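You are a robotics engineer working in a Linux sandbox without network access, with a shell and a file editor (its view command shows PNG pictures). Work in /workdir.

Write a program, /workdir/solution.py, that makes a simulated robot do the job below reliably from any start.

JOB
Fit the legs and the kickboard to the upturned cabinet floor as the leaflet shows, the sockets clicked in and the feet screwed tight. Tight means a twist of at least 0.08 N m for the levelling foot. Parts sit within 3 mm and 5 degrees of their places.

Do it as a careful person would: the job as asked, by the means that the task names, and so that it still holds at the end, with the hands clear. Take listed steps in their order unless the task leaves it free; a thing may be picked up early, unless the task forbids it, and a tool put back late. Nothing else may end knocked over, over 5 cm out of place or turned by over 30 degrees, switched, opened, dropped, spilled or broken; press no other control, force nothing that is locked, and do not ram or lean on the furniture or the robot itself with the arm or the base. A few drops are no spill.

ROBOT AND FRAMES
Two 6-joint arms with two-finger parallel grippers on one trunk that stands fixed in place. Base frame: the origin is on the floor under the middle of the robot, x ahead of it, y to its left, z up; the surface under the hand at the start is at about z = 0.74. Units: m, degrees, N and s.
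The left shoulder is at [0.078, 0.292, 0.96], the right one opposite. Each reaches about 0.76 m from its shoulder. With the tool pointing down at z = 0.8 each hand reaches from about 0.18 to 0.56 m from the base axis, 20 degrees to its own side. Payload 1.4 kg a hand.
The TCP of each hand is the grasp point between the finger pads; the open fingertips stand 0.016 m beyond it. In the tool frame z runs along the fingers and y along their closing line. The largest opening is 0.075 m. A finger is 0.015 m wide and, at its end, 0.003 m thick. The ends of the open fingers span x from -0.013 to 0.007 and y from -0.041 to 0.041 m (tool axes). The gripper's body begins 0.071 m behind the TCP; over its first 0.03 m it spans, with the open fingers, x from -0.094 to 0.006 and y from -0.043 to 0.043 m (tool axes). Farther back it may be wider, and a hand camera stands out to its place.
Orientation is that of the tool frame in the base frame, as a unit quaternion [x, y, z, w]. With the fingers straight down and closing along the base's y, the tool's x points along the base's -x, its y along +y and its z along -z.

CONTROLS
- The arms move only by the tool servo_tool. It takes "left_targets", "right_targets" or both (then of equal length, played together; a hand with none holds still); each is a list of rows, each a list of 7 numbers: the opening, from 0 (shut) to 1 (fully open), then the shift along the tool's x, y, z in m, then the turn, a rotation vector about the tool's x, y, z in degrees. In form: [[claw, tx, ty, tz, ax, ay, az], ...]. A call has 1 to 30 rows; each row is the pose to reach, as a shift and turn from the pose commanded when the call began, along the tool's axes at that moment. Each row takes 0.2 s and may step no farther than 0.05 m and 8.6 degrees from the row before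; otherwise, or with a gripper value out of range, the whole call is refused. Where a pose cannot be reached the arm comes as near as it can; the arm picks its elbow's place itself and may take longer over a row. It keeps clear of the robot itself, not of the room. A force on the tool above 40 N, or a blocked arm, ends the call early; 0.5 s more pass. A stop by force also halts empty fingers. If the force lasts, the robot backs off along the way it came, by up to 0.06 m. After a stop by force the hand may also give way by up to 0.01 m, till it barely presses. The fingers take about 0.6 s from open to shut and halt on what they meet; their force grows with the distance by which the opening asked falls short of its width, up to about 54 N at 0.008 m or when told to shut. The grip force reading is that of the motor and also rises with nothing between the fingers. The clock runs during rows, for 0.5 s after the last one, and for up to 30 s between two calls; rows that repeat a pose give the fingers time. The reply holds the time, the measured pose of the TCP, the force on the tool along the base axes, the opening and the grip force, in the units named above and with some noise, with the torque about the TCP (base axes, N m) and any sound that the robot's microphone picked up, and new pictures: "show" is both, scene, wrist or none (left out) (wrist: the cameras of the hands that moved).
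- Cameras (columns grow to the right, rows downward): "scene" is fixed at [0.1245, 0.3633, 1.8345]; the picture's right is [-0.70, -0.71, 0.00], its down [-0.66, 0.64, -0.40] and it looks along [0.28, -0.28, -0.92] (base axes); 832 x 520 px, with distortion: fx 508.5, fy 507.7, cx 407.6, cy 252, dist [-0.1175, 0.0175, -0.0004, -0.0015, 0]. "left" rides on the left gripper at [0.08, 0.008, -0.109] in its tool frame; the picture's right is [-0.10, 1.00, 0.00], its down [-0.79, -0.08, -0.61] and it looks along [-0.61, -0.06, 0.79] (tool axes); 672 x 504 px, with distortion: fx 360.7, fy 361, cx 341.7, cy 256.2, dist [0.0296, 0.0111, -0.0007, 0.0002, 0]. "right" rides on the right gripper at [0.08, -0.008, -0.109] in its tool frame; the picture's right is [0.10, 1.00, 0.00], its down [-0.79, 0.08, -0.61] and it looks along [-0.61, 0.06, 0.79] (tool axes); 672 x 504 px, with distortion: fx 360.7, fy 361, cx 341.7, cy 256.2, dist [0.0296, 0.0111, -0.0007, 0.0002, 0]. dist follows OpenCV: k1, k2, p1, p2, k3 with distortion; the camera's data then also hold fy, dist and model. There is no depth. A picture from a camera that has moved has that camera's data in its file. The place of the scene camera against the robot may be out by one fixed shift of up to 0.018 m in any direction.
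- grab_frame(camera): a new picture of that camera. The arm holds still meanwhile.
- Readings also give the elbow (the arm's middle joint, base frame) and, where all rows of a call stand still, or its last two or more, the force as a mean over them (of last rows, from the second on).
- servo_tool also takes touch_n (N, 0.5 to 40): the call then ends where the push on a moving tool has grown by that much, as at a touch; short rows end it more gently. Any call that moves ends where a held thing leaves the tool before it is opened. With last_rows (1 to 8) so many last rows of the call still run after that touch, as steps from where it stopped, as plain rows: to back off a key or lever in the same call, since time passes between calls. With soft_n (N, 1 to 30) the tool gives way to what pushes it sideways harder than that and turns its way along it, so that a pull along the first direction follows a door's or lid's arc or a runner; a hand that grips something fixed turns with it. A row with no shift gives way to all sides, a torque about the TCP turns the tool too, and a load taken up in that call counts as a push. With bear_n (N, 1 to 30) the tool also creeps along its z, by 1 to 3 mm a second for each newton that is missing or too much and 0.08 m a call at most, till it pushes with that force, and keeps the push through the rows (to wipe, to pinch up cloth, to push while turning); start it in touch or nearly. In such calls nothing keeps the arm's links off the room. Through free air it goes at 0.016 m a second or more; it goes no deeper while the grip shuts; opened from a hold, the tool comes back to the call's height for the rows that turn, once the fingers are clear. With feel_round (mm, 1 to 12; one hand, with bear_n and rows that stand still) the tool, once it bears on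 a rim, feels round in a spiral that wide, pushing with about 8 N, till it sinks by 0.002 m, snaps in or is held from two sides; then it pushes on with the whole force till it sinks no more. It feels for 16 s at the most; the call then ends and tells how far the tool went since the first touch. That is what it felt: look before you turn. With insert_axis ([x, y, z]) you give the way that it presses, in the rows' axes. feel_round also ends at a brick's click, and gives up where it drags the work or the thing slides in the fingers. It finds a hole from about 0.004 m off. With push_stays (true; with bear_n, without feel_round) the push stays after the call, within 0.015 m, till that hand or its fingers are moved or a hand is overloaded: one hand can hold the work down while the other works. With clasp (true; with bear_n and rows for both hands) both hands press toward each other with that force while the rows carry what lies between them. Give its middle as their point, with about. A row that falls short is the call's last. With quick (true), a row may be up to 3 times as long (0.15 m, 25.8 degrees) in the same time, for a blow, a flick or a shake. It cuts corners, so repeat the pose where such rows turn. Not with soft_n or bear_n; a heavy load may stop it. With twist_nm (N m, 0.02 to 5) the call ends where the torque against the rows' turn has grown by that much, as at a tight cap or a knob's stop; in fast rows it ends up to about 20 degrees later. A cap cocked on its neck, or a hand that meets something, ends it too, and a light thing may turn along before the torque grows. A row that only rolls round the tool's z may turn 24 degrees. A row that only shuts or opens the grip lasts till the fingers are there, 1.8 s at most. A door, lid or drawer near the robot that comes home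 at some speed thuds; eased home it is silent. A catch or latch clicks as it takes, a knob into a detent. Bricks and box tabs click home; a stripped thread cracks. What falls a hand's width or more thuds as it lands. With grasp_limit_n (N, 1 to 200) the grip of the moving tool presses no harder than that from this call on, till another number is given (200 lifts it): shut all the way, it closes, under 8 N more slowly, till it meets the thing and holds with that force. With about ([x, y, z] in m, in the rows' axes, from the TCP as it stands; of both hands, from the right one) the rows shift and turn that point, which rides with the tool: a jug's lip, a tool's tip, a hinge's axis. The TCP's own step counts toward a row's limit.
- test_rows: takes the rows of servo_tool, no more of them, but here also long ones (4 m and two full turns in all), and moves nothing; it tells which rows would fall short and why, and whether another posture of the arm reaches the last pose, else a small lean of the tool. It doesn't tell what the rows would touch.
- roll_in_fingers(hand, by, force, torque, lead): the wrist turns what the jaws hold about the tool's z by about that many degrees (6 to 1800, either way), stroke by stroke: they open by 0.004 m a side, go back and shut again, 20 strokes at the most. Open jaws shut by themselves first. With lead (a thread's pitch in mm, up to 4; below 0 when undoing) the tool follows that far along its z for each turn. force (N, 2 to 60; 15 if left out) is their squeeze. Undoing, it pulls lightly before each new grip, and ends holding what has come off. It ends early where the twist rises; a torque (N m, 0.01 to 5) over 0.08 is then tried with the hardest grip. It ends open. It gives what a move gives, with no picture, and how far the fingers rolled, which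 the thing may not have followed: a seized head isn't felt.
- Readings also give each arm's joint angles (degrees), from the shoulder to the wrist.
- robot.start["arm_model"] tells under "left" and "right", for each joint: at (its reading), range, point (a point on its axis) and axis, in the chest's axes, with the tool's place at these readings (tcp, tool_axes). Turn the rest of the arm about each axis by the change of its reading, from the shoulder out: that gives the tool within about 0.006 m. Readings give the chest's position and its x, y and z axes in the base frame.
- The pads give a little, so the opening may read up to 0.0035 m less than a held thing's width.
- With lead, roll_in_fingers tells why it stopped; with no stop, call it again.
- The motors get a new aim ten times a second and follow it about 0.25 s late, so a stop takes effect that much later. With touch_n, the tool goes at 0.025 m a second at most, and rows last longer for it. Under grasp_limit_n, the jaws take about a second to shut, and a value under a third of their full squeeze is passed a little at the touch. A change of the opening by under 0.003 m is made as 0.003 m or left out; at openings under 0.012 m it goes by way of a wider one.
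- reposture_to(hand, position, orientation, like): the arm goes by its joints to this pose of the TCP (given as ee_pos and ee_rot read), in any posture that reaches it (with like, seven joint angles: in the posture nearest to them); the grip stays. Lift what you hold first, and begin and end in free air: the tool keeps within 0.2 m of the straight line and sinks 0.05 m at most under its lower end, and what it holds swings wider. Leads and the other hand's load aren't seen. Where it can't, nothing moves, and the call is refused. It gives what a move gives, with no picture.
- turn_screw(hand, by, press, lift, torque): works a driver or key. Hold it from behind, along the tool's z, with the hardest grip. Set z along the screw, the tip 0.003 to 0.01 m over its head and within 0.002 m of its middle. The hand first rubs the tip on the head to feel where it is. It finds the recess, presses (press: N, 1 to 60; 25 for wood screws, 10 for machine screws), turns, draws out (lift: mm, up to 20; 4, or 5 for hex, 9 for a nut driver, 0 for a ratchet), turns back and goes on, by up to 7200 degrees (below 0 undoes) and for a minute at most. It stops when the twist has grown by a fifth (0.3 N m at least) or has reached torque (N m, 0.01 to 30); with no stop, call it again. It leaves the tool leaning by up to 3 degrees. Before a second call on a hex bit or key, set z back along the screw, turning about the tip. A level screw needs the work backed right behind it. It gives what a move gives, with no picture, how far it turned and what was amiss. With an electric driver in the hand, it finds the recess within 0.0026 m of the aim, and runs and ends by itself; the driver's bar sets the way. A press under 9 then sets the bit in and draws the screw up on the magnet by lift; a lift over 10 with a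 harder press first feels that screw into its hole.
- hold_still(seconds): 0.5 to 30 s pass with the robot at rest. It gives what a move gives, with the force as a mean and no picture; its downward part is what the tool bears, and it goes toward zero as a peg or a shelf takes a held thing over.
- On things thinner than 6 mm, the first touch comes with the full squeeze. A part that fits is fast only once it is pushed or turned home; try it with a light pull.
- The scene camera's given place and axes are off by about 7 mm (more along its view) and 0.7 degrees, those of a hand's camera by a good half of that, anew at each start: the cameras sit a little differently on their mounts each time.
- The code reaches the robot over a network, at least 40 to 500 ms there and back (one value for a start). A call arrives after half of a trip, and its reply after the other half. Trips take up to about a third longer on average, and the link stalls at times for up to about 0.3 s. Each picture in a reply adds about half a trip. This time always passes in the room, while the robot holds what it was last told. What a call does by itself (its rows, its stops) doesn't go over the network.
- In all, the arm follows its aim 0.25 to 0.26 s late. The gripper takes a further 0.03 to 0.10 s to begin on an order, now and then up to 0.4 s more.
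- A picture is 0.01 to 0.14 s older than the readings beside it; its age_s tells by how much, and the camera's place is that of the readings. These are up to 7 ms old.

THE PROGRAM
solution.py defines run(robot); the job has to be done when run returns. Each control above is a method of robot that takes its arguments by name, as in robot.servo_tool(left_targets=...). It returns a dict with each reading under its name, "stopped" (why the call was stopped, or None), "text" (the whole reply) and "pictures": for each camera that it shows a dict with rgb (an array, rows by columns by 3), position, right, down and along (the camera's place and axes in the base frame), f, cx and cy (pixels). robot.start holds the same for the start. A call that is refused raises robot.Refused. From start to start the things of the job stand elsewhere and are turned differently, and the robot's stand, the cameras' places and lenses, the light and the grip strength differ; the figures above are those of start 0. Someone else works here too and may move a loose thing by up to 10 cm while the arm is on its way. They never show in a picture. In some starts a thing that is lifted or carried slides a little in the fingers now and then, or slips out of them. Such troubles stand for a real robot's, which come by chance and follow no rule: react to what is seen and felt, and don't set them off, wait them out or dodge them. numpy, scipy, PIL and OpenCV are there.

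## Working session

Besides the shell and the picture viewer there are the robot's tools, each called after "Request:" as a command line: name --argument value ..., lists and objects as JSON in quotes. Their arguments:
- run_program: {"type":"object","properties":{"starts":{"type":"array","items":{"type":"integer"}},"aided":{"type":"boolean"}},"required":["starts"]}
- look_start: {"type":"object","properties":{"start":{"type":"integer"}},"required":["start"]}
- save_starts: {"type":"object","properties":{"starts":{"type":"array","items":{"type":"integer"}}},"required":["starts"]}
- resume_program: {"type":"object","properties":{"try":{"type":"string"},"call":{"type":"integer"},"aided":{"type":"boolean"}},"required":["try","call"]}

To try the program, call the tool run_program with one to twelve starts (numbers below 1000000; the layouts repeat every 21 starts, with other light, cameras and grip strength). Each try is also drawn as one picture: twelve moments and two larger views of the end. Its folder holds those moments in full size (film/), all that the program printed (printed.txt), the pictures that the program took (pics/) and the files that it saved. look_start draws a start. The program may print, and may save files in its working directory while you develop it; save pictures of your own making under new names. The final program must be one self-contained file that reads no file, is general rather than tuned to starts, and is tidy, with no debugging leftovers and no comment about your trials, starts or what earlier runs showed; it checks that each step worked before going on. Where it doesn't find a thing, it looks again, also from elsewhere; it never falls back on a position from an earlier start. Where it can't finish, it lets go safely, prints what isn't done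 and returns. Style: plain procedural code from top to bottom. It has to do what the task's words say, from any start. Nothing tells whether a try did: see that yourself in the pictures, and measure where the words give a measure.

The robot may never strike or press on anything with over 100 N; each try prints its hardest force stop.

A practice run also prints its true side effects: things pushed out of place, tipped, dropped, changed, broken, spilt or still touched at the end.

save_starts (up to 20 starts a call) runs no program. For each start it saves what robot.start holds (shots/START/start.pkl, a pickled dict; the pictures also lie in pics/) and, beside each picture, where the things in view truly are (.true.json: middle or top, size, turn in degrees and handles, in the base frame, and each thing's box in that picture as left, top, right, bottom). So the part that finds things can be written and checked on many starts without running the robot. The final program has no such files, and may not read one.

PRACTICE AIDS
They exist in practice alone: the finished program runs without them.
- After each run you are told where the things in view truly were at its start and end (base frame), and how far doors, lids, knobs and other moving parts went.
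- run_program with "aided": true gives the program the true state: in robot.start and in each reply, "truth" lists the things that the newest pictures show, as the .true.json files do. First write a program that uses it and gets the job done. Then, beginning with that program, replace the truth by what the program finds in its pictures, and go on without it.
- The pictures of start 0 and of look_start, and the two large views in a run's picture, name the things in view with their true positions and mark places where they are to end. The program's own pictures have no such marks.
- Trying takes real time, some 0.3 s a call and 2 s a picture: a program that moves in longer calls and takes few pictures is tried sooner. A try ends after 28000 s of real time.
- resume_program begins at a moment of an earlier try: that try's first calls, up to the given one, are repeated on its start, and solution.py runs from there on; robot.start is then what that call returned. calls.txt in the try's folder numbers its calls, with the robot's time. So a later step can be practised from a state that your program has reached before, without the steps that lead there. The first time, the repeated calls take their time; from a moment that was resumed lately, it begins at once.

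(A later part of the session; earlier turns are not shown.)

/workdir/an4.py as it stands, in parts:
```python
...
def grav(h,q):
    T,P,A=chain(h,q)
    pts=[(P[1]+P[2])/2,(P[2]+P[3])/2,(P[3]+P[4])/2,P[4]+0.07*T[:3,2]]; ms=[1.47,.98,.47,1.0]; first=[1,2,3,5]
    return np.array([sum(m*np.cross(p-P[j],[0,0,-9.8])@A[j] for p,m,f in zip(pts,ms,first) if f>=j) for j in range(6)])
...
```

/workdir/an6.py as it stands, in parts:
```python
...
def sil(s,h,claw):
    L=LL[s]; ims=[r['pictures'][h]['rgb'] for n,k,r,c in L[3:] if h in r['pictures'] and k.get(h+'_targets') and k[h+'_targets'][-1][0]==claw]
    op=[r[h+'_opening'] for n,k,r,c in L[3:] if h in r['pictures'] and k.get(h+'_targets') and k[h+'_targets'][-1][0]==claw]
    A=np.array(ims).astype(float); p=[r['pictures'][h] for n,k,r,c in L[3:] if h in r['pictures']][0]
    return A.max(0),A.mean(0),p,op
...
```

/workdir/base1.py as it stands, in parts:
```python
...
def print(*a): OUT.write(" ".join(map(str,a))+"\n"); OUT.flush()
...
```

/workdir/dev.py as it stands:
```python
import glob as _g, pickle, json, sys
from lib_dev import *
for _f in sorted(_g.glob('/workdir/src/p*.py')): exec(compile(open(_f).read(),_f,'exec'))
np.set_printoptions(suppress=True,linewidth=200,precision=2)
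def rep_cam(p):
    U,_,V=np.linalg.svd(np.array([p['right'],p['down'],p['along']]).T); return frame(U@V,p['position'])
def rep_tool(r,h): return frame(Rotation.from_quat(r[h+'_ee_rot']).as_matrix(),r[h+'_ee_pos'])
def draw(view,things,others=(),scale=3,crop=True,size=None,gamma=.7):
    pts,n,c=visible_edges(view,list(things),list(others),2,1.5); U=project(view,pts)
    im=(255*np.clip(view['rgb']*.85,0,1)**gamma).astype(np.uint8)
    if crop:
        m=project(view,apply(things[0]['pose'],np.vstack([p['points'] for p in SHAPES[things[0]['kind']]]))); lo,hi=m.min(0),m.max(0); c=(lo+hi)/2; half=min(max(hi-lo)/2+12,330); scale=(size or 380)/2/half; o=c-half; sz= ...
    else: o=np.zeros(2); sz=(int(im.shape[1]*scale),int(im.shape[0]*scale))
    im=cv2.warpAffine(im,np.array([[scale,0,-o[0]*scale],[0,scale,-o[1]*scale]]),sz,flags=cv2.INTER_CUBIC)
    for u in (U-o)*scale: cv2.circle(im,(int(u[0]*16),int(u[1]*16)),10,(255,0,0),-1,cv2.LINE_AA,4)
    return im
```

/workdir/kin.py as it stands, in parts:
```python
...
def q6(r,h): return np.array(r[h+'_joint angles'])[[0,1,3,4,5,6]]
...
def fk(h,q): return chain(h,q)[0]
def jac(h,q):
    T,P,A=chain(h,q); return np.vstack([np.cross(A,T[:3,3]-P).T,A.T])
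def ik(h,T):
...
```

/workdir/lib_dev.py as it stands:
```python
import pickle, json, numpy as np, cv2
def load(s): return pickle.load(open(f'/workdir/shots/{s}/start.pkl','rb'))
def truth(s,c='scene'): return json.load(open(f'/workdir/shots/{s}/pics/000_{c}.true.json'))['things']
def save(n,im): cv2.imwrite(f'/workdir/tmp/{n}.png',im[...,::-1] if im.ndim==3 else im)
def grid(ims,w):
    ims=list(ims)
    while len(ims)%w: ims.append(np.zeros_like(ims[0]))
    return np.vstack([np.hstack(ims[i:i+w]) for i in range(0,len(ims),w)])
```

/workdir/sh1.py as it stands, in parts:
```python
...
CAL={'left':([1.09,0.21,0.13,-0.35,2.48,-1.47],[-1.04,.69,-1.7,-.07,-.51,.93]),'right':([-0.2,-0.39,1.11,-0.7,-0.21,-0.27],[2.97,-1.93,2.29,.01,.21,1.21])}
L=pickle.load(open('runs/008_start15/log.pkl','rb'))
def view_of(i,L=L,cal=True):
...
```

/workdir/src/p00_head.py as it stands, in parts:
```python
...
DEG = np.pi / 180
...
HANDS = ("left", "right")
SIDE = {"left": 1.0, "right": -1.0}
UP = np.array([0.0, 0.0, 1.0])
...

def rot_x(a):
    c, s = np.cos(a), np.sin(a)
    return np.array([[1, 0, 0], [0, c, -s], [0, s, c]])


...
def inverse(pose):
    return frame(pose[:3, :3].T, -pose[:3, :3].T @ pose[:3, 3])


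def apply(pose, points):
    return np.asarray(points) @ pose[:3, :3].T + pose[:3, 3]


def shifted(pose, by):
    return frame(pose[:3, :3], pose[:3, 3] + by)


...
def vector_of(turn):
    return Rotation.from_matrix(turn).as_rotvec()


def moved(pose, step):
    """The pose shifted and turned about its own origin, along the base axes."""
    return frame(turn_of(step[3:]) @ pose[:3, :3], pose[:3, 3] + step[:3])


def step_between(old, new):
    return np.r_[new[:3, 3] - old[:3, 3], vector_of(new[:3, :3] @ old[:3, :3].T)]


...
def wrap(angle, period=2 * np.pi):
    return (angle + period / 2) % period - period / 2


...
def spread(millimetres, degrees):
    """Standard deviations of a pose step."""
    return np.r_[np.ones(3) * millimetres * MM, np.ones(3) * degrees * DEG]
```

```bash
cd /workdir && cut -c1-330 runs/009_start0/out.txt
```

```text
1 2.0 l [0.3399, 0.1291, 0.9108] err [-0.1 -0.9 10.8] [-1.3 -0.1  1. ] F [0.96, 0.09, 2.6] T [-0.04, 0.15, 0.05] o 0.0 41.3 
2 3.9 l [0.3415, 0.1268, 0.8077] err [ 1.5 -3.2  7.7] [-1.2 -0.   0.5] F [0.08, -0.09, 2.23] T [-0.04, 0.11, 0.05] o 0.0 41.5 
      dq [ 0.22  1.02  0.64 -1.01  0.97 -0.53] q [ 31.   22.2 118.7  26.4  89.3   1.7]
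3 5.1 l [0.3416, 0.1267, 0.7924] err [ 1.6 -3.3  7.4] [-1.2 -0.   0.5] F [0.32, -0.04, 2.31] T [-0.04, 0.11, 0.04] o 0.0 41.8 
      dq [ 0.21  1.04  0.55 -0.94  0.97 -0.54] q [ 31.   24.4 119.8  23.1  89.3   1.7]
4 6.3 l [0.3431, 0.1259, 0.7871] err [ 3.1 -4.1  8.1] [-1.4 -0.2  0.5] F [0.21, -0.11, 2.78] T [-0.03, 0.12, 0.02] o 0.0 42.0 
      dq [ 0.25  1.07  0.71 -0.87  1.02 -0.48] q [ 31.   25.3 120.   21.7  89.2   1.7]
5 7.5 l [0.3434, 0.1252, 0.7817] err [ 3.4 -4.8  8.7] [-1.4 -0.2  0.5] F [0.41, 0.16, 2.79] T [-0.04, 0.15, 0.04] o 0.0 41.7 
      dq [ 0.17  1.09  0.88 -1.05  1.01 -0.55] q [ 31.1  26.2 120.2  20.6  89.2   1.8]
6 8.6 l [0.3429, 0.1257, 0.7751] err [ 2.9 -4.3  8.1] [-1.4 -0.2  0.5] F [0.31, -0.36, 2.89] T [-0.04, 0.13, 0.06] o 0.0 41.5 
      dq [ 0.2   1.15  0.61 -0.84  1.01 -0.52] q [ 31.   27.1 120.8  19.2  89.2   1.7]
7 9.8 l [0.3434, 0.1252, 0.7726] err [ 3.4 -4.8 11.6] [-1.3 -0.3  0.5] F [-0.03, 0.35, 7.73] T [0.0, 0.17, -0.01] o 0.0 41.6 
      dq [ 0.1   1.68  0.84 -1.53  0.85 -0.61] q [ 31.1  27.6 120.8  18.6  89.4   1.8]
8 10.9 l [0.3433, 0.1252, 0.7723] err [ 3.3 -4.8 17.3] [-1.3 -0.3  0.5] F [-1.65, 1.38, 11.74] T [0.02, 0.18, 0.04] o 0.0 41.5 
      dq [ 0.09  2.66  1.03 -2.7   0.85 -0.61] q [ 31.1  27.6 120.8  18.5  89.4   1.8]
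9 12.1 l [0.3432, 0.1255, 0.7723] err [ 3.2 -4.5 23.3] [-1.3 -0.3  0.5] F [-2.31, 1.77, 16.36] T [0.04, 0.15, 0.02] o 0.0 41.7 
      dq [ 0.13  3.74  1.16 -3.91  0.86 -0.58] q [ 31.1  27.6 120.9  18.5  89.4   1.8]
10 13.3 l [0.3432, 0.1255, 0.772] err [ 3.2 -4.5 29. ] [-1.3 -0.3  0.5] F [-3.41, 2.63, 21.77] T [0.08, 0.2, 0.07] o 0.0 41.7 
      dq [ 0.13  4.74  1.31 -5.06  0.86 -0.58] q [ 31.1  27.6 120.9  18.4  89.4   1.8]
11 14.5 l [0.3434, 0.1253, 0.7715] err [ 3.4 -4.7 34.5] [-1.3 -0.3  0.5] F [-5.2, 3.06, 26.1] T [0.01, 0.17, 0.06] o 0.0 41.5 
      dq [ 0.12  5.69  1.49 -6.19  0.85 -0.59] q [ 31.1  27.8 120.9  18.4  89.4   1.8]
12 15.6 l [0.3419, 0.1263, 0.7685] err [ 1.9 -3.7 37.5] [-1.1  0.1  0.5] F [-6.75, 3.83, 30.69] T [0.0, 0.09, 0.04] o 0.0 41.7 
      dq [ 0.14  6.28  1.51 -7.27  0.88 -0.57] q [ 31.1  28.3 121.   18.3  89.4   1.8]
13 16.8 l [0.3417, 0.1259, 0.7679] err [ 1.7 -4.1 42.9] [-1.1  0.2  0.5] F [-8.46, 5.36, 35.1] T [0.01, 0.05, 0.04] o 0.0 41.3 
      dq [ 0.08  7.21  1.69 -8.5   0.89 -0.66] q [ 31.1  28.5 120.8  18.3  89.4   1.9]
14 17.8 l [0.3431, 0.1235, 0.7729] err [ 3.1 -6.5 53.9] [-1.6 -0.2  0.5] F [-9.81, 6.77, 38.35] T [0.03, 0.01, 0.0] o 0.0 0.0 {'stopped': 'stopped in row 3 (left hand): the force on the tool passed its limit at 41 N (the readings are from after the stop); the commanded pose is now the measured one', 'stops so far': '1, the harde
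      dq [ 1.000e-02  9.120e+00  1.960e+00 -1.011e+01  1.190e+00 -7.300e-01] q [ 31.2  27.7 120.6  18.8  89.1   1.9]
clock: 17.8
left_ee_pos: [0.3431, 0.1235, 0.7729]
left_ee_rot: [0.252, 0.961, -0.04, 0.106]
left_wrist_force: [-1.4, -0.4, 1.8]
left_mean force: [-9.81, 6.77, 38.35]
left_wrist_torque: [0.03, 0.01, 0.0]
left_opening: 0.0
left_grasp_force: 0.0
left_joint angles: [31.2, 27.7, 0.0, 120.6, 18.7, 89.0, 1.9]
left_elbow: [0.182, 0.2262, 1.1942]
right_ee_pos: [0.3165, -0.1025, 0.9564]
right_ee_rot: [-0.008, 1.0, 0.003, 0.003]
right_wrist_force: [-0.6, 0.1, -0.1]
right_mean force: [-0.22, 0.49, 0.49]
right_wrist_torque: [0.0, -0.01, 0.01]
right_opening: 0.075
right_grasp_force: 0.1
right_joint angles: [33.3, 19.0, 0.0, 87.6, 72.9, 89.8, 32.4]
right_elbow: [0.149, -0.2422, 1.2098]
left joints allow a turn about the tool's z of: [120.0, -120.0]
chest position: [0.0, 0.0, 0.9599]
chest axes: [[1.0, 0.0, 0.0], [0.0, 1.0, 0.0], [0.0, 0.0, 1.0]]
stops so far: 1, the hardest at 41 N
stopped in row 3 (left hand): the force on the tool passed its limit at 41 N (the readings are from after the stop); the commanded pose is now the measured one
15 18.7 l [0.344, 0.124, 0.8236] err [ 4.  -6.  -6.4] [-1.8 -0.8  0.4] F [0.0, 0.2, -1.1] T [-0.1, -0.03, 0.02] o 0.0 0.1 {'stops so far': '1, the hardest at 41 N'}
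      dq [ 0.05 -0.73 -0.79  3.16  1.02 -0.54] q [ 31.2  20.1 117.5  28.8  89.2   1.7]
clock: 18.7
left_ee_pos: [0.344, 0.124, 0.8236]
left_ee_rot: [0.253, 0.96, -0.04, 0.112]
left_wrist_force: [0.0, 0.2, -1.1]
left_wrist_torque: [-0.1, -0.03, 0.02]
left_opening: 0.0
left_grasp_force: 0.1
left_joint angles: [31.2, 20.1, 0.0, 117.5, 28.8, 89.2, 1.7]
left_elbow: [0.155, 0.243, 1.2081]
right_ee_pos: [0.3164, -0.1025, 0.9564]
right_ee_rot: [-0.008, 1.0, 0.003, 0.003]
right_wrist_force: [0.1, -0.3, 0.8]
right_wrist_torque: [0.02, -0.02, -0.03]
right_opening: 0.075
right_grasp_force: 0.0
right_joint angles: [33.3, 19.0, 0.0, 87.6, 72.9, 89.8, 32.4]
right_elbow: [0.1482, -0.242, 1.2099]
chest position: [0.0, 0.0, 0.9599]
chest axes: [[1.0, 0.0, 0.0], [0.0, 1.0, 0.0], [0.0, 0.0, 1.0]]
stops so far: 1, the hardest at 41 N
16 20.1 l [0.3398, 0.1266, 0.8087] err [-0.2 -3.4  8.7] [-1.3 -0.1  0.4] F [0.18, -0.36, 2.79] T [-0.03, 0.1, 0.01] o 0.0 0.1 {'stops so far': '1, the hardest at 41 N'}
      dq [ 0.01  1.49  0.22 -0.94  0.91 -0.59] q [ 31.2  21.8 119.1  26.3  89.3   1.8]
17 23.1 l [0.3424, 0.1246, 0.7733] err [ 2.4 -5.4 23.3] [-1.4 -0.1  0.4] F [-0.3, 0.0, 1.9] T [0.02, -0.05, 0.01] o 0.0 0.1 {'stopped': "stopped in row 12 (left hand): the force on the tool changed by as much as was asked; the commanded pose now lies on the row's line, as far along as the tool got", 'stops so far': '1, the harde
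      dq [ 0.01  3.63  1.35 -4.17  1.01 -0.61] q [ 31.2  27.5 120.7  19.   89.2   1.8]
clock: 23.1
left_ee_pos: [0.3424, 0.1246, 0.7733]
left_ee_rot: [0.253, 0.961, -0.038, 0.105]
left_wrist_force: [-0.3, 0.0, 1.9]
left_wrist_torque: [0.02, -0.05, 0.01]
left_opening: 0.0
left_grasp_force: 0.1
left_joint angles: [31.2, 27.5, 0.0, 120.7, 18.9, 89.3, 1.8]
left_elbow: [0.1813, 0.226, 1.1939]
right_ee_pos: [0.3164, -0.1025, 0.9564]
right_ee_rot: [-0.008, 1.0, 0.003, 0.003]
right_wrist_force: [-0.3, 0.2, 0.3]
right_wrist_torque: [-0.01, 0.0, 0.03]
right_opening: 0.075
right_grasp_force: 0.0
right_joint angles: [33.3, 19.0, 0.0, 87.6, 72.9, 89.8, 32.4]
right_elbow: [0.1482, -0.242, 1.2099]
left joints allow a turn about the tool's z of: [120.0, -120.0]
chest position: [-0.0001, 0.0, 0.9599]
chest axes: [[1.0, 0.0, 0.0001], [0.0, 1.0, 0.0], [-0.0001, 0.0, 1.0]]
stops so far: 1, the hardest at 41 N
stopped in row 12 (left hand): the force on the tool changed by as much as was asked; the commanded pose now lies on the row's line, as far along as the tool got
18 24.2 l [0.3424, 0.1246, 0.7733] err [0. 0. 0.] [0. 0. 0.] F [-0.25, 0.21, 1.55] T [-0.03, -0.03, 0.0] o 0.0 0.1 {'stops so far': '1, the hardest at 41 N'}
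      dq [0. 0. 0. 0. 0. 0.] q [ 31.2  27.5 120.7  19.   89.2   1.8]
19 25.6 l [0.3369, 0.1276, 0.7916] err [ -5.5   3.  -11.7] [ 0.8  1.1 -0.1] F [-0.3, 0.17, -3.28] T [-0.06, -0.09, -0.01] o 0.0 0.1 {'stops so far': '1, the hardest at 41 N'}
      dq [-0.1  -1.55 -0.98  1.19 -0.09  0.  ] q [ 31.3  24.6 119.7  24.2  89.3   1.8]
20 26.8 l [0.3458, 0.1225, 0.7862] err [ 3.4 -2.1  7.9] [-0.4 -0.7 -0. ] F [0.13, 0.04, 2.18] T [0.01, 0.08, 0.0] o 0.0 0.0 {'stops so far': '1, the hardest at 41 N'}
      dq [-0.01  1.11  0.57 -0.84 -0.01  0.01] q [ 31.2  25.6 119.8  20.9  89.2   1.8]
21 30.3 l [0.3448, 0.1228, 0.7718] err [ 2.4 -1.8 -6.5] [-0.1 -0.4  0. ] F [-2.79, 2.02, 16.97] T [0.07, 0.11, 0.01] o 0.0 0.0 {'stops so far': '1, the hardest at 41 N'}
      dq [-0.11 -1.22 -0.04  1.7  -0.16 -0.1 ] q [ 31.3  28.  120.5  18.3  89.4   1.9]
clock: 30.3
left_ee_pos: [0.3448, 0.1228, 0.7718]
left_ee_rot: [0.253, 0.961, -0.038, 0.109]
left_wrist_force: [-4.0, 2.8, 23.5]
left_mean force: [-2.79, 2.02, 16.97]
left_wrist_torque: [0.07, 0.11, 0.01]
left_opening: 0.0
left_grasp_force: 0.0
left_joint angles: [31.3, 28.0, 0.0, 120.4, 18.3, 89.3, 1.9]
left_elbow: [0.1831, 0.2248, 1.1932]
right_ee_pos: [0.3165, -0.1025, 0.9564]
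right_ee_rot: [-0.008, 1.0, 0.003, 0.003]
right_wrist_force: [-0.3, 0.0, 0.5]
right_mean force: [0.14, 0.23, -0.18]
right_wrist_torque: [-0.01, 0.0, 0.03]
right_opening: 0.075
right_grasp_force: 0.0
right_joint angles: [33.3, 19.0, 0.0, 87.6, 72.9, 89.8, 32.4]
right_elbow: [0.1482, -0.242, 1.2099]
left joints allow a turn about the tool's z of: [120.0, -120.0]
chest position: [-0.0003, 0.0, 0.9599]
chest axes: [[1.0, 0.0, 0.0003], [0.0, 1.0, 0.0], [-0.0003, 0.0, 1.0]]
stops so far: 1, the hardest at 41 N
22 31.5 l [0.3449, 0.1228, 0.7718] err [ 2.5 -1.8 -6.5] [-0.1 -0.4  0. ] F [-4.36, 2.46, 22.93] T [0.06, 0.09, -0.02] o 0.0 0.0 {'stops so far': '1, the hardest at 41 N'}
      dq [-0.11 -1.23 -0.02  1.69 -0.15 -0.09] q [ 31.3  28.  120.4  18.3  89.4   1.9]
23 32.9 l [0.3453, 0.123, 0.7733] err [  2.9  -1.6 -35. ] [-0.2 -0.4 -0. ] F [-0.29, -0.15, 3.45] T [0.03, -0.08, 0.0] o 0.0 0.1 {'stops so far': '1, the hardest at 41 N'}
      dq [ 0.01 -5.37 -2.01  7.86 -0.01  0.04] q [ 31.2  27.8 120.3  18.6  89.3   1.8]
24 33.8 l [0.3486, 0.1219, 0.8467] err [ 8.6 -8.1 -3.3] [-2.2 -2.   0.3] F [0.6, 0.3, -0.5] T [-0.13, -0.03, 0.01] o 0.0 0.1 {'stops so far': '1, the hardest at 41 N'}
      dq [ 0.03 -0.27 -0.66  3.82  0.77 -0.51] q [ 31.2  17.4 115.2  32.5  89.5   1.7]
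25 34.6 l [0.3354, 0.1294, 0.8439] err [1.5 0.9 2. ] [-0.5 -1.4  1. ] F [-6.0, 2.8, 0.0] T [0.01, -0.1, 0.07] o 0.0 0.0 {'stops so far': '1, the hardest at 41 N'}
```

```bash
cd /workdir && grep SERVO runs/007_start11/out.txt | cut -c1-150; cat > an8.py <<'E'
from kin import *
import pickle
np.set_printoptions(suppress=True,linewidth=200,precision=2)
L=pickle.load(open(f'runs/009_start0/log.pkl','rb')); h='left'
for n,k,r,c in L[2:14]:
    q=q6(r,h); qc=ik(h,c[h]); W=np.r_[r.get(h+'_mean force',r[h+'_wrist_force']),r[h+'_wrist_torque']]
    print(qc-q,-jac(h,q).T@W)
E
python3 an8.py
```

```text
   SERVO 0 0 [-0.25  0.15 -0.32  0.09 -0.36 -0.23] [-1.4 -0.4 -0.6] [0.6  1.45 0.78 1.01 1.36 0.67]
   SERVO 0 1 [ 0.05 -0.44 -0.05 -0.35  0.28  0.02] [-2.2  0.4 -3.2] [0.54 1.01 0.83 0.66 1.08 0.65]
   SERVO 0 2 [-0.28 -0.17 -0.27  0.   -0.29 -0.02] [-1.9 -0.5 -2.5] [0.26 1.18 0.98 0.66 0.79 0.65]
   SERVO 0 3 [ 0.02 -0.22 -0.14 -0.09 -0.14  0.01] [-1.   1.  -2.2] [0.24 1.33 1.13 0.66 0.93 0.65]
   SERVO 1 0 [ 0.41 -0.04 -0.07  0.27  0.2  -0.08] [ 1.5  1.7 -0.6] [0.65 1.29 1.19 0.93 1.13 0.73]
   SERVO 1 1 [ 0.05  0.09 -0.02  0.19 -0.16  0.22] [1.1 0.6 0.5] [0.7  1.2  1.22 1.13 0.97 0.51]
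   SERVO 1 2 [-0.34 -0.13  0.12 -0.29  0.05 -0.09] [-1.6 -2.1 -0.3] [0.37 1.07 1.22 0.84 0.92 0.43]
   SERVO 1 3 [ 0.08  0.1  -0.14 -0.05 -0.15 -0.01] [-0.4  1.2  0.1] [0.28 0.97 1.08 0.89 0.76 0.44]
   SERVO 2 0 [ 0.39  0.66 -0.67  0.32 -0.15  0.39] [0.4 3.8 1.5] [0.68 1.63 1.75 1.21 0.91 0.83]
   SERVO 2 1 [-0.05  0.1  -0.08  0.25 -0.12 -0.05] [ 0.7 -0.3  0.3] [0.63 1.73 1.83 1.46 1.03 0.78]
   SERVO 2 2 [ 0.37 -0.31  0.39 -0.3   0.03  0.27] [ 1.5  2.5 -0.5] [0.26 1.41 1.45 1.16 1.   0.51]
   SERVO 2 3 [ 0.1  -0.17 -0.82  0.21  0.07  0.11] [-2.1  1.6 -4.9] [0.36 1.59 0.63 0.95 1.   0.62]
   SERVO 3 0 [-0.22 -0.07  0.3  -0.12 -0.3   0.06] [ 0.7 -0.9  0.8] [0.58 1.66 0.93 1.06 0.7  0.68]
   SERVO 3 1 [ 0.08 -0.1   0.21 -0.08 -0.04 -0.15] [0.8 0.2 0.3] [0.5  1.81 1.14 1.15 0.74 0.53]
   SERVO 3 2 [-0.26  0.25 -0.24  0.16  0.03 -0.04] [-1.1 -1.6  0.5] [0.23 1.56 0.9  0.98 0.72 0.56]
   SERVO 3 3 [ 0.05 -0.26 -0.09  0.02  0.01 -0.06] [-0.5  0.4 -2. ] [0.19 1.31 0.98 1.01 0.72 0.56]
   SERVO 4 0 [ 0.3  -0.06 -0.39  0.1   0.15 -0.31] [-0.8  1.8 -2.2] [0.48 1.25 1.37 1.11 0.87 0.87]
   SERVO 4 1 [ 0.19 -0.02  0.23 -0.12  0.03  0.33] [1.1 1.1 0.9] [0.68 1.26 1.14 0.99 0.9  0.54]
   SERVO 4 2 [-0.15 -0.08 -0.3   0.03  0.13 -0.02] [-1.7 -0.8 -1.9] [0.53 1.26 0.85 0.95 0.9  0.52]
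   SERVO 4 3 [ 0.26  0.11 -0.39  0.14  0.05  0.14] [-0.4  2.  -1.1] [0.27 1.16 1.   0.95 0.95 0.52]
   SERVO 5 0 [-0.24 -0.22 -0.01 -0.29 -0.25 -0.32] [-1.8 -0.5 -1.6] [0.03 1.31 0.98 1.24 1.2  0.85]
   SERVO 5 1 [-0.02 -0.16 -0.01  0.38  0.05 -0.12] [ 1.2 -0.9 -1. ] [0.05 1.47 0.98 0.87 1.15 0.97]
   SERVO 5 2 [-0.07 -0.17  0.03  0.17 -0.36  0.14] [ 1.   0.3 -0.9] [0.05 1.62 0.98 1.04 0.78 0.83]
   SERVO 5 3 [-0.03  0.09 -0.1  -0.02 -0.04 -0.23] [-0.6 -0.   0.1] [0.08 1.53 0.98 1.02 0.83 0.6 ]
   SERVO 6 0 [-0.41 -0.16 -0.04  0.02 -0.3   0.03] [-0.9 -1.7 -1.2] [0.49 1.68 1.02 1.04 1.13 0.57]
   SERVO 6 1 [-0.   -0.16  0.04 -0.01  0.09 -0.08] [-0.1 -0.3 -0.9] [0.5  1.83 1.02 1.04 1.04 0.57]
   SERVO 6 2 [-0.11  0.17 -0.07  0.05 -0.32 -0.14] [0.  0.1 0.8] [0.5  1.66 1.02 1.04 0.72 0.72]
   SERVO 6 3 [ 0.06 -0.08  0.15 -0.1   0.1   0.09] [0.3 0.1 0.1] [0.43 1.57 0.87 0.94 0.62 0.63]
   SERVO 7 0 [-0.08 -0.33  0.24 -0.28  0.07 -0.14] [-0.6 -0.7 -1.1] [0.35 1.24 1.11 1.22 0.69 0.5 ]
   SERVO 7 1 [ 0.24 -0.14 -0.27  0.13 -0.02 -0.17] [-0.2  1.8 -2.1] [0.11 1.39 0.84 1.09 0.67 0.65]
   SERVO 7 2 [ 0.05 -0.14 -0.27  0.17  0.2  -0.03] [-0.8 -0.  -2.1] [0.16 1.54 0.99 1.24 0.67 0.68]
   SERVO 7 3 [ 0.03  0.15 -0.22 -0.2   0.07 -0.17] [-1.8  0.6 -0.1] [0.31 1.38 1.21 1.04 0.74 0.68]
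   SERVO 8 0 [-0.32 -0.08 -0.22  0.13 -0.59 -0.03] [-0.7 -0.3 -1.5] [0.63 1.46 1.43 1.17 1.32 0.71]
   SERVO 8 1 [ 0.09 -0.07 -0.16 -0.07  0.29 -0.09] [-1.2  0.1 -1.2] [0.54 1.61 1.59 1.09 1.04 0.71]
   SERVO 8 2 [-0.24  0.05  0.04  0.07  0.09 -0.02] [-0.3 -2.   0.5] [0.3  1.57 1.55 1.02 1.13 0.73]
   SERVO 8 3 [-0.03 -0.68  0.1  -0.04 -0.38 -0.01] [ 0.3  0.8 -3.9] [0.32 0.88 1.55 0.98 0.75 0.73]
   SERVO 9 0 [ 0.12 -0.45 -0.28 -0.21  0.27 -0.06] [-2.3  1.  -4.3] [0.45 1.34 1.28 1.19 1.02 0.67]
   SERVO 9 1 [ 0.13 -0.41  0.12  0.11 -0.04  0.12] [ 1.2  0.7 -2. ] [0.6  1.75 1.15 1.09 0.98 0.55]
   SERVO 9 2 [-0.09 -0.32  0.   -0.04  0.16 -0.12] [-0.8 -0.9 -2.1] [0.51 2.07 1.15 1.04 0.82 0.43]
   SERVO 9 3 [ 0.3   0.33 -0.08  0.15 -0.12 -0.04] [1.3 2.  1.8] [0.21 1.74 1.15 0.89 0.7  0.47]
[ 0.23  1.05  0.57 -0.92  0.96 -0.6 ] [ 0.04  0.64  0.44 -0.02  0.09 -0.07]
[ 0.23  1.05  0.5  -0.95  0.96 -0.6 ] [ 0.08  0.69  0.51  0.02  0.07 -0.06]
[ 0.23  1.08  0.66 -0.83  0.96 -0.5 ] [ 0.03  0.82  0.56  0.    0.09 -0.04]
[ 0.13  1.12  0.78 -0.9   0.96 -0.6 ] [ 0.16  0.81  0.55 -0.01  0.05 -0.05]
[ 0.13  1.09  0.67 -0.87  0.86 -0.6 ] [ 0.01  0.9   0.65  0.05  0.12 -0.09]
[ 0.13  1.79  0.74 -1.42  0.86 -0.6 ] [ 0.08  2.24  1.24 -0.11  0.06 -0.  ]
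[ 0.13  2.7   0.97 -2.66  0.86 -0.6 ] [ 0.14  3.11  1.17 -0.55  0.05 -0.05]
[ 0.13  3.73  1.16 -3.8   0.86 -0.6 ] [ 0.12  4.43  1.75 -0.66  0.04 -0.03]
[ 0.13  4.69  1.33 -5.02  0.86 -0.6 ] [ 0.22  5.79  2.12 -1.01  0.01 -0.07]
[ 0.13  5.66  1.46 -6.12  0.86 -0.6 ] [ 0.02  6.88  2.25 -1.33  0.16 -0.09]
[ 0.13  6.26  1.56 -7.31  0.86 -0.6 ] [-0.05  7.99  2.34 -1.69  0.17 -0.07]
[ 0.03  7.17  1.63 -8.39  0.86 -0.6 ] [ 0.08  8.94  2.2  -2.19  0.09 -0.05]
```

```bash
cd /workdir && python3 an4.py | grep -v "^    *\[" | grep -v "^   g "; cat an2.py; python3 -c "
from dev import *
X={h:[] for h in HANDS}
for s in range(40):
    r=load(s)
    for h in HANDS:
        m=r['arm_model'][h]
        X[h].append(inverse(rep_tool(r,h))@rep_cam(r['pictures'][h]))
    if s<2: print(r['chest position'],r['arm_model']['left'].keys(), r['arm_model']['left']['tool_axes'],r['arm_model']['left']['tcp'])
np.set_printoptions(precision=5)
for h in HANDS: print(np.mean(X[h],0)[:3],np.std(X[h],0)[:3].max())
print(np.ptp([load(s)['chest position'] for s in range(40)],axis=0), set(t['foot_top_z'][0] for s in range(40) for t in truth(s) if t['name']=='cabinet floor'))
print([ (load(s)['pictures']['left']['f'],load(s)['pictures']['left']['rgb'].shape) for s in range(4)])
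"
```

```text
11 left 17 raw [8.09 1.88 3.84 1.   1.44 2.84]
   gb [0.35 0.4  0.49 0.07 0.12 0.08] off [-0.06 -0.5   5.04 -1.22 -1.49 -1.58] mnt [-7.16  0.39  1.69 -0.22 -0.49  1.28] g [ 0.    0.02 -0.84  1.22  0.09  0.  ] b [-0.13 -0.02 -0.06 -0.11 -0.15 -0.05]
15 left 21 raw [1.94 2.25 1.65 1.75 1.67 3.09]
   gb [0.57 0.48 0.92 0.11 0.15 0.11] off [ 1.09  0.05 -1.09 -0.2   2.48 -1.54] mnt [-0.77  0.8  -0.38 -0.09 -0.43  0.94] g [ 0.    0.02  0.17  0.45 -0.73  0.  ] b [-0.17 -0.01 -0.01 -0.11 -0.12 -0.07]
15 right 20 raw [3.96 3.42 4.6  0.22 0.31 1.22]
   gb [0.48 0.49 0.86 0.12 0.11 0.07] off [-0.2  -0.56  0.58 -0.79 -0.26 -0.25] mnt [ 3.03 -1.85  2.39  0.05  0.21  1.19] g [ 0.    0.03  0.09  0.63 -0.5   0.  ] b [-0.16 -0.    0.02 -0.06 -0.15 -0.08]
3 left 20 raw [3.3  2.16 1.76 0.84 0.61 1.39]
   gb [0.56 0.4  0.56 0.1  0.12 0.1 ] off [-0.    0.27 -0.96  0.55  0.75  0.86] mnt [ 1.74 -0.3  -2.95  0.39 -0.41 -0.62] g [ 0.    0.01  0.17  0.32 -1.13  0.  ] b [-0.17 -0.05 -0.   -0.09 -0.14 -0.11]
3 right 20 raw [2.62 4.59 4.23 1.29 1.21 1.17]
   gb [0.58 0.67 0.74 0.11 0.09 0.09] off [-0.78  0.86 -1.56  0.98 -1.11 -1.63] mnt [-1.58 -1.9   0.36  0.43  0.1  -0.18] g [ 0.    0.    0.18  0.52 -0.56  0.  ] b [-0.14 -0.02  0.04 -0.02 -0.1  -0.05]
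from an1 import *
def se3(x):
    T=np.eye(4);T[:3,:3]=Rot.from_rotvec(x[3:6]).as_matrix();T[:3,3]=x[:3];return T
def lg(T): return np.r_[T[:3,3],Rot.from_matrix(T[:3,:3]).as_rotvec()]
def meas(h,r):
    T=np.eye(4);T[:3,:3]=Rot.from_quat(r[h+'_ee_rot']).as_matrix();T[:3,3]=r[h+'_ee_pos'];return T
def pat(g): return np.array([[sx*(g[0]+dx),y+dy,0] for sx in(-1,1) for y in (g[1],g[2]) for dx in(-.02,.02) for dy in(-.02,.02)])
if __name__=='__main__':
  D=[]
  for s in (11,15,3):
    L=pickle.load(open(f'runs/006_start{s}/log.pkl','rb'))
    f=[t for t in L[0][2]['truth'] if t['name']=='cabinet floor'][0]
    F=np.eye(4);F[:3,:3]=rz(np.radians(f['yaw']));F[:3,3]=f['centre'];F[2,3]=.756
    X=pat([.115,-.075,.055])@F[:3,:3].T+F[:3,3]
    for h in ('left','right'):
        V=[(r,r['pictures'][h],holes(r['pictures'][h]['rgb'])[:,:2],c[h]) for n,k,r,c in L[3:] if h in r['pictures']]
        def res(x):
            o=[]
            for r,p,H,c in V:
                if len(H)==0: continue
                M=meas(h,r); U=proj(p,M@se3(x)@np.linalg.inv(M)@camT(p),X); d=H[:,None]-U[None]; j=np.argmin((d**2).sum(2),1); o.append(d[np.arange(len(H)),j].ravel())
            return np.concatenate(o)
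        best=None
        for a in (-.07,0,.07):
            for b in (-.07,0,.07):
                z=least_squares(res,np.r_[0,0,0,a,b,0],loss='cauchy',f_scale=6,x_scale=.01,max_nfev=25)
                if best is None or z.cost<best.cost: best=z
        print(s,h,np.round(best.x[:3]*1e3,1),np.round(np.degrees(best.x[3:]),2),np.median(abs(best.fun)))
        for r,p,H,c in V:
            M=meas(h,r); T=M@se3(best.x)@np.linalg.inv(M)@camT(p)
            for th in (14,5,2):
                if len(H)<7: break
                U=proj(p,T,X); d=np.linalg.norm(H[:,None]-U[None],axis=2); j=d.argmin(1); m=d.min(1)<th
                if m.sum()<7: break
                z=least_squares(lambda x:(proj(p,T@se3(x),X[j[m]])-H[m]).ravel(),np.zeros(6),loss='soft_l1',x_scale=.01); T=T@se3(z.x)
            else: D.append(dict(s=s,h=h,r={k:v for k,v in r.items() if k!='pictures'},p=p,uv=H[m],j=j[m],T=T,F=F,c=c,rms=np.sqrt(np.mean(z.fun**2))))
  print(len(D),np.median([d['rms'] for d in D]))
  pickle.dump(D,open('tmp/cal.pkl','wb'))
[0.0, 0.0, 0.9599] dict_keys(['at', 'range', 'point', 'axis', 'slides', 'tcp', 'tool_axes']) [[-1.0, 0.0053, -0.0029], [0.0054, 0.9998, -0.021], [0.0028, -0.021, -0.9998]] [0.2819, 0.1779, 0.0372]
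[-0.0002, 0.0, 0.9598] dict_keys(['at', 'range', 'point', 'axis', 'slides', 'tcp', 'tool_axes']) [[-0.9999, -0.0145, 0.0001], [-0.0145, 0.9996, 0.0262], [-0.0005, 0.0262, -0.9997]] [0.2316, 0.4905, 0.0493]
[[-0.09753 -0.78723 -0.6089   0.08005]
 [ 0.99523 -0.07719 -0.05961  0.00783]
 [-0.00007 -0.61181  0.791   -0.10891]] 0.0013340028347834888
[[ 0.09737 -0.78707 -0.60912  0.08017]
 [ 0.99525  0.07684  0.05981 -0.00781]
 [-0.00027 -0.61205  0.79082 -0.10956]] 0.0012483565372722106
[0.0004 0.0003 0.0004] {0.74}
[(360.7, (504, 672, 3)), (360.7, (504, 672, 3)), (360.7, (504, 672, 3)), (360.7, (504, 672, 3))]
```

```bash
cd /workdir && cat > an8.py <<'E'
from dev import *
import kin
np.set_printoptions(precision=3)
for h in HANDS:
    D=[];C=[]
    for run in ('006_start11','006_start15','006_start3','008_start15'):
        L=pickle.load(open(f'runs/{run}/log.pkl','rb'))
        for n,k,r,c in L:
            if 'clock' not in r or h not in r['pictures']: continue
            T=kin.fk(h,kin.q6(r,h)); D.append(np.r_[apply(inverse(T),r[h+'_ee_pos'])*1e3,(r[h+'_ee_pos']-T[:3,3])*1e3]); C.append(inverse(T)@rep_cam(r['pictures'][h]))
        del L
    print(h,np.mean(D,0),np.std(D,0)); 
    with np.printoptions(precision=5): print(np.mean(C,0)[:3],np.std(C,0)[:3,3])
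E
python3 an8.py
```

```text
left [ 0.035 -0.002 -0.08  -0.017  0.028  0.075] [0.208 0.217 0.21  0.191 0.212 0.232]
[[-0.09734 -0.78726 -0.60889  0.08019]
 [ 0.99525 -0.07703 -0.05951  0.00798]
 [-0.00005 -0.61179  0.79102 -0.10904]] [0.00045 0.00044 0.0003 ]
right [ 0.01  -0.043 -0.062 -0.013 -0.022  0.057] [0.234 0.229 0.192 0.239 0.211 0.211]
[[ 0.09743 -0.78701 -0.6092   0.08012]
 [ 0.99524  0.07702  0.05966 -0.00782]
 [-0.00003 -0.61212  0.79077 -0.10964]] [0.00038 0.00037 0.00021]
```

```bash
cd /workdir
cat > src/p30_arm.py <<'E'
# ---------------------------------------------------------------- arm geometry

SHOULDER = {hand: np.array([0.06, 0.3 * SIDE[hand], 0.9599]) for hand in HANDS}
LOWEST = np.array([-100, -50, 24, -84, 6, -114]) * DEG
HIGHEST = np.array([125, 114, 168, 84, 174, 114]) * DEG
MIDWAY = np.array([20, 30, 90, 40, 90, 0]) * DEG
DOWN = np.diag([-1.0, 1.0, -1.0])


def chain(hand, q):
    """Tool pose, joint places and joint axes; q may hold many postures."""
    side, q = SIDE[hand], np.asarray(q)
    base = rot_z(-side * q[..., 0])
    upper = base @ rot_y(q[..., 1])
    fore = upper @ rot_y(q[..., 2] - np.pi / 2)
    wrist = fore @ rot_y(q[..., 3])
    swung = wrist @ rot_z(side * (q[..., 4] - np.pi / 2))
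    rolled = swung @ rot_x(-side * q[..., 5])
    links = [0 * base[..., 0], 0.02 * base[..., 0], 0.264 * upper[..., 2],
             fore @ (0.245, 0, 0.06), 0.074 * wrist[..., 0], 0 * base[..., 0]]
    places = SHOULDER[hand] + np.cumsum(np.stack(links, -2), -2)
    axes = np.stack([-side * base[..., 2], base[..., 1], base[..., 1], base[..., 1],
                     side * wrist[..., 2], -side * swung[..., 0]], -2)
    tool = frame(rolled @ rot_y(np.pi / 2), places[..., 5, :] + rolled @ (0.1663, 0, -0.044))
    return tool, places, axes


def tool_at(hand, q):
    return chain(hand, q)[0]


def jacobian(hand, q, point=None):
    tool, places, axes = chain(hand, q)
    return np.vstack([np.cross(axes, (tool[:3, 3] if point is None else point) - places).T, axes.T])


def joints_for(hand, tool):
    """The posture for each tool pose; the elbow comes out straight where it is too far."""
    side, turn = SIDE[hand], tool[..., :3, :3]
    centre = tool[..., :3, 3] - turn @ (0.044, 0, 0.1663) - SHOULDER[hand]
    bearing = np.arctan2(centre[..., 1], centre[..., 0])
    local = rot_z(-bearing) @ turn
    dip = wrap(np.arctan2(-local[..., 2, 2], local[..., 0, 2]) - np.pi / 2) + np.pi / 2
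    swing = np.arcsin(np.clip(local[..., 1, 2], -1, 1))
    rest = rot_z(-swing) @ rot_y(-dip) @ local
    roll = np.arctan2(rest[..., 2, 1], rest[..., 1, 1])
    out = np.hypot(centre[..., 0], centre[..., 1]) - 0.02 - 0.074 * np.cos(dip)
    up = centre[..., 2] + 0.074 * np.sin(dip)
    upper, fore = 0.264, np.hypot(0.245, 0.06)
    bend = np.arccos(np.clip((out ** 2 + up ** 2 - upper ** 2 - fore ** 2) / (2 * upper * fore),
                             -1, 1))
    lift = np.arctan2(out, up) - np.arctan2(fore * np.sin(bend), upper + fore * np.cos(bend))
    elbow = bend + np.arctan2(0.06, 0.245)
    return np.stack([-side * bearing, lift, elbow, dip - lift - elbow + np.pi / 2,
                     np.pi / 2 + side * swing, -side * roll], -1)


def leeway(q):
    """The angle that is left to the nearest joint limit."""
    return np.minimum(q - LOWEST, HIGHEST - q).min(-1)


def hand_turn(yaw, pitch, lean=0.0):
    """Fingers down, pitched away from the camera's side, then turned about the vertical."""
    return rot_z(yaw) @ rot_y(-np.asarray(pitch)) @ rot_x(lean) @ DOWN


def weight_torques(hand, q):
    tool, places, axes = chain(hand, q)
    middles = (places[..., 1:4, :] + places[..., 2:5, :]) / 2
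    masses = [(1.47, middles[..., 0, :], 2), (0.98, middles[..., 1, :], 3),
              (0.47, middles[..., 2, :], 4), (1.0, places[..., 5, :] + 0.07 * tool[..., :3, 2], 6)]
    return sum((np.cross(point[..., None, :] - places, -9.8 * mass * UP) * axes).sum(-1)
               * (np.arange(6) < carriers) for mass, point, carriers in masses)


# An arm's errors: joint offsets, the camera's seat, sag per N m, and each joint's gain.
ERRORS = np.r_[np.zeros(12), np.array([0, 0.02, 0.15, 0.5, -0.3, 0]) * DEG, np.zeros(6)]
ERROR_SPREAD = np.r_[np.full(6, 1.6 * DEG), spread(3, 0.6),
                     np.array([0.01, 0.03, 0.1, 0.3, 0.5, 0.01]) * DEG, np.full(6, 0.003)]
PLAY = np.array([0.15, 0.02, 0.0, 0.09, 0.13, 0.07]) * DEG


def joint_error(hand, q, way, errors):
    """True minus read joint angles; way tells to which side each motor pulls."""
    return (errors[:6] + errors[12:18] * weight_torques(hand, q) + errors[18:] * (q - MIDWAY)
            - PLAY * way)


E
cat > src/p40_moving.py <<'E'
# ---------------------------------------------------------------- moving

WORLD = {}
ARMS = {}
STIFFNESS = np.array([80.0, 80.0, 80.0, 12.0, 10.0, 10.0])
FRICTION = np.array([0.42, 1.35, 1.05, 1.05, 0.95, 0.68]) * DEG
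WIDEST = 0.075


def picture_pose(picture):
    turn = Rotation.from_matrix(np.c_[picture["right"], picture["down"], picture["along"]])
    return frame(turn.as_matrix(), picture["position"])


def read_joints(hand, reply):
    """The joint readings, sharpened by the finer reading of the tool's pose."""
    q = np.array(reply[hand + "_joint angles"])[[0, 1, 3, 4, 5, 6]] * DEG
    read = frame(Rotation.from_quat(reply[hand + "_ee_rot"]).as_matrix(), reply[hand + "_ee_pos"])
    scale = spread(0.1, 0.08)
    rows = np.vstack([jacobian(hand, q) / scale[:, None], np.eye(6) / (0.04 * DEG)])
    misses = np.r_[step_between(tool_at(hand, q), read) / scale, np.zeros(6)]
    return q + np.linalg.lstsq(rows, misses, rcond=None)[0]


def begin(robot):
    WORLD.update(robot=robot, reply=robot.start, things=[], sightings=[], sounds=[], floor=None,
                 white=np.full(3, 180.0), random=np.random.default_rng(0))
    for hand in HANDS:
        q = read_joints(hand, robot.start)
        ARMS[hand] = {
            "q": q, "aim": q, "way": np.zeros(6), "claw": 1.0, "held": None, "opening": WIDEST,
            "errors": ERRORS.copy(), "drag": np.c_[np.zeros(6), FRICTION],
            "doubt": np.tile(np.diag([0.7, 0.2]) ** 2, (6, 1, 1)),
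            "seat": inverse(tool_at(hand, q)) @ picture_pose(robot.start["pictures"][hand])}


def note(reply):
    """Take over the readings of a reply."""
    WORLD["reply"] = reply
    WORLD["sounds"] += [str(value) for key, value in reply.items() if "sound" in key]
    for hand, arm in ARMS.items():
        arm["q"] = read_joints(hand, reply)
        arm["opening"] = reply[hand + "_opening"]
        lag = arm["aim"] - arm["q"] - arm["drag"][:, 0]
        arm["way"] = np.tanh(3 * lag / FRICTION)
    return reply


def posture(hand):
    """The true joint angles."""
    arm = ARMS[hand]
    return arm["q"] + joint_error(hand, arm["q"], arm["way"], arm["errors"])


def tool_now(hand):
    return tool_at(hand, posture(hand))


def as_read(hand, q, way=0.0):
    errors = ARMS[hand]["errors"]
    return q - joint_error(hand, q - errors[:6], way, errors)


def rows_through(hand, aims, pace):
    """The aims with as many more between them as the pace needs."""
    rows, last = [], ARMS[hand]["aim"]
    for aim in aims:
        ends = tool_at(hand, np.linspace(last, aim, 5))
        steps = np.array([step_between(a, b) for a, b in zip(ends, ends[1:])])
        size = 4 * max(np.linalg.norm(steps[:, :3], axis=1).max() / 0.042,
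                       np.linalg.norm(steps[:, 3:], axis=1).max() / (7.5 * DEG))
        rows += list(np.linspace(last, aim, max(1, int(np.ceil(size / pace))) + 1)[1:])
        last = aim
    return rows


def send(hand, aims, claw=None, **options):
    """Play joint aims, one a row. After a stop the robot aims at where the arm stands."""
    arm = ARMS[hand]
    arm["claw"] = arm["claw"] if claw is None else float(np.clip(claw, 0, 1))
    aims = np.clip(aims, LOWEST - [3, 3, 6, 3, 3, 3] * np.array(DEG), HIGHEST + 3 * DEG)
    parts = np.array_split(aims, int(np.ceil(len(aims) / 30)))
    for part in parts:
        steps = inverse(tool_at(hand, arm["aim"])) @ tool_at(hand, part)
        rows = np.c_[np.full(len(part), arm["claw"]), steps[:, :3, 3],
                     vector_of(steps[:, :3, :3]) / DEG]
        extra = {k: v for k, v in options.items() if k != "show" or part is parts[-1]}
        reply = WORLD["robot"].servo_tool(**{hand + "_targets": rows.tolist()}, **extra)
        arm["aim"] = part[-1]
        if reply["stopped"]:
            arm["aim"] = read_joints(hand, reply)
            loosen(hand, 1.0)
            return note(reply)
        note(reply)
    return reply


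def loosen(hand, degrees):
    """Allow for a change of what lies between the aims and the joints."""
    ARMS[hand]["doubt"][:, 0, 0] += degrees ** 2


def learn_drag(hand, before, way):
    """Update each joint's sag and friction from how far it trails its aim."""
    arm = ARMS[hand]
    went = (arm["q"] - before) / DEG
    for j in range(6):
        doubt = arm["doubt"][j] + np.diag([1.0, 0.3]) * min(0.004 + 0.004 * abs(went[j]), 0.08)
        side = np.sign(went[j]) if abs(went[j]) > 0.08 else way[j]
        row = np.array([1.0, side])
        miss = arm["aim"][j] - arm["q"][j] - row @ arm["drag"][j]
        if side != 0 and (abs(went[j]) > 0.08 or miss * side > 0):
            gain = doubt @ row / (row @ doubt @ row + 0.2 ** 2)
            arm["drag"][j] += gain * miss
            doubt = doubt - np.outer(gain, row @ doubt)
        arm["drag"][j, 1] = np.clip(arm["drag"][j, 1], 0.5 * FRICTION[j], 1.6 * FRICTION[j])
        arm["doubt"][j] = doubt


def follow(hand, postures, pace=1.0, claw=None, load=0.0, free=True, rest=1, **options):
    """Move through true postures, leading each joint by its friction.

    load holds joint torques to add, for each posture or for all. Only free moves teach the drag.
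    """
    arm = ARMS[hand]
    before, last, aims = arm["q"], posture(hand), []
    postures = np.atleast_2d(postures)
    for q, torque in zip(postures, np.broadcast_to(load, postures.shape)):
        way = np.where(np.abs(q - last) > 0.1 * DEG, np.sign(q - last), 0.0)
        lead = arm["drag"][:, 0] + arm["drag"][:, 1] * way + torque / STIFFNESS
        if not aims and np.abs(q - last).max() > 2 * DEG and free:
            aims.append(before + lead)
        aims.append(as_read(hand, q, way) + lead)
        last = np.where(way != 0, q, last)
    rows = rows_through(hand, aims[:1], 1.0) if len(aims) > len(postures) else []
    start, arm["aim"] = arm["aim"], rows[-1] if rows else arm["aim"]
    rows += rows_through(hand, aims[bool(rows):], pace)
    arm["aim"] = start
    reply = send(hand, np.array(rows + rows[-1:] * rest), claw, **options)
    if free and not reply["stopped"]:
        learn_drag(hand, before, way)
    return reply


def straight(hand, start, goal, step=0.015):
    """Postures along the straight way between two tool poses, without the first."""
    change = step_between(start, goal)
    count = int(max(np.linalg.norm(change[:3]) / step, np.linalg.norm(change[3:]) / (6 * DEG))) + 1
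    return joints_for(hand, np.array([moved(start, change * (i + 1) / count)
                                      for i in range(count)]))


def glide(hand, goal, pace=0.5, **options):
    return follow(hand, straight(hand, tool_now(hand), goal), pace, **options)


def settle(hand, goal, within, point=(0, 0, 0), tries=4):
    """Correct until a point of the tool is that near to its place, heights counting half."""
    for _ in range(tries):
        now = tool_now(hand)
        miss = (apply(goal, point) - apply(now, point)) * (1, 1, 0.5)
        if np.linalg.norm(miss) < within and np.abs(step_between(now, goal)[3:]).max() < 0.8 * DEG:
            return True
        follow(hand, joints_for(hand, goal), 0.3)
    return False


def set_claw(hand, opening, rows=4, **options):
    return send(hand, np.array([ARMS[hand]["aim"]] * rows), opening / WIDEST, **options)


def take_aim(hand, q=None):
    """Give the arm a known aim again, after a call that has shifted it by itself."""
    arm = ARMS[hand]
    aim = arm["q"] + arm["drag"][:, 0] if q is None else q
    tool = tool_at(hand, aim)
    reply = WORLD["robot"].reposture_to(hand=hand, position=tool[:3, 3].tolist(),
                                        orientation=Rotation.from_matrix(tool[:3, :3]).as_quat()
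                                        .tolist())
    arm["aim"] = aim
    return note(reply)


E
python3 - <<'E'
import re
p='/workdir/src/p00_head.py'; s=open(p).read()
a=s.index('def rot_x'); b=s.index('def apply')
s=s[:a]+'''def rot_about(axis, angle):
    """Turns about a base axis, one for each angle."""
    turn = np.zeros(np.shape(angle) + (3, 3))
    a, b = (axis + 1) % 3, (axis + 2) % 3
    turn[..., axis, axis] = 1
    turn[..., a, a] = turn[..., b, b] = np.cos(angle)
    turn[..., b, a] = np.sin(angle)
    turn[..., a, b] = -turn[..., b, a]
    return turn


def rot_x(angle):
    return rot_about(0, angle)


def rot_y(angle):
    return rot_about(1, angle)


def rot_z(angle):
    return rot_about(2, angle)


def frame(turn=np.eye(3), place=(0, 0, 0)):
    pose = np.zeros(np.broadcast_shapes(turn.shape[:-2], np.shape(place)[:-1]) + (4, 4))
    pose[..., :3, :3], pose[..., :3, 3], pose[..., 3, 3] = turn, place, 1
    return pose


def inverse(pose):
    back = np.swapaxes(pose[..., :3, :3], -1, -2)
    return frame(back, -(back @ pose[..., :3, 3:])[..., 0])


'''+s[b:]
s=s.replace('''    return np.asarray(points) @ pose[:3, :3].T + pose[:3, 3]
''','''    """Points carried by one pose, or the same points by each of many poses."""
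    points = np.asarray(points, float)
    place = pose[..., None, :3, 3] if points.ndim > 1 else pose[..., :3, 3]
    return points @ np.swapaxes(pose[..., :3, :3], -1, -2) + place
''')
s=s.replace("return frame(pose[:3, :3], pose[:3, 3] + by)","return frame(pose[..., :3, :3], pose[..., :3, 3] + by)")
s=s.replace("return np.r_[new[:3, 3] - old[:3, 3], vector_of(new[:3, :3] @ old[:3, :3].T)]","""turn = new[..., :3, :3] @ np.swapaxes(old[..., :3, :3], -1, -2)
    return np.concatenate([new[..., :3, 3] - old[..., :3, 3], vector_of(turn)], -1)""")
open(p,'w').write(s)
E
python3 -c "
from dev import *
import kin
q=np.array([[20,30,100,40,80,30.],[-20,50,60,-40,120,-70]])
for h in HANDS:
    T=tool_at(h,q*DEG); print(abs(T[1]-kin.fk(h,q[1])).max(), joints_for(h,T)/DEG, weight_torques(h,q*DEG)[0])
from an4 import grav
print(grav('right',q[0]))
"
```

```text
1.1102230246251565e-16 [[ 20.  30. 100.  40.  80.  30.]
 [-20.  50.  60. -40. 120. -70.]] [0.   8.74 4.62 0.27 0.12 0.  ]
1.1102230246251565e-16 [[ 20.  30. 100.  40.  80.  30.]
 [-20.  50.  60. -40. 120. -70.]] [0.   8.74 4.62 0.27 0.12 0.  ]
[0.   8.74 4.62 0.27 0.12 0.  ]
```

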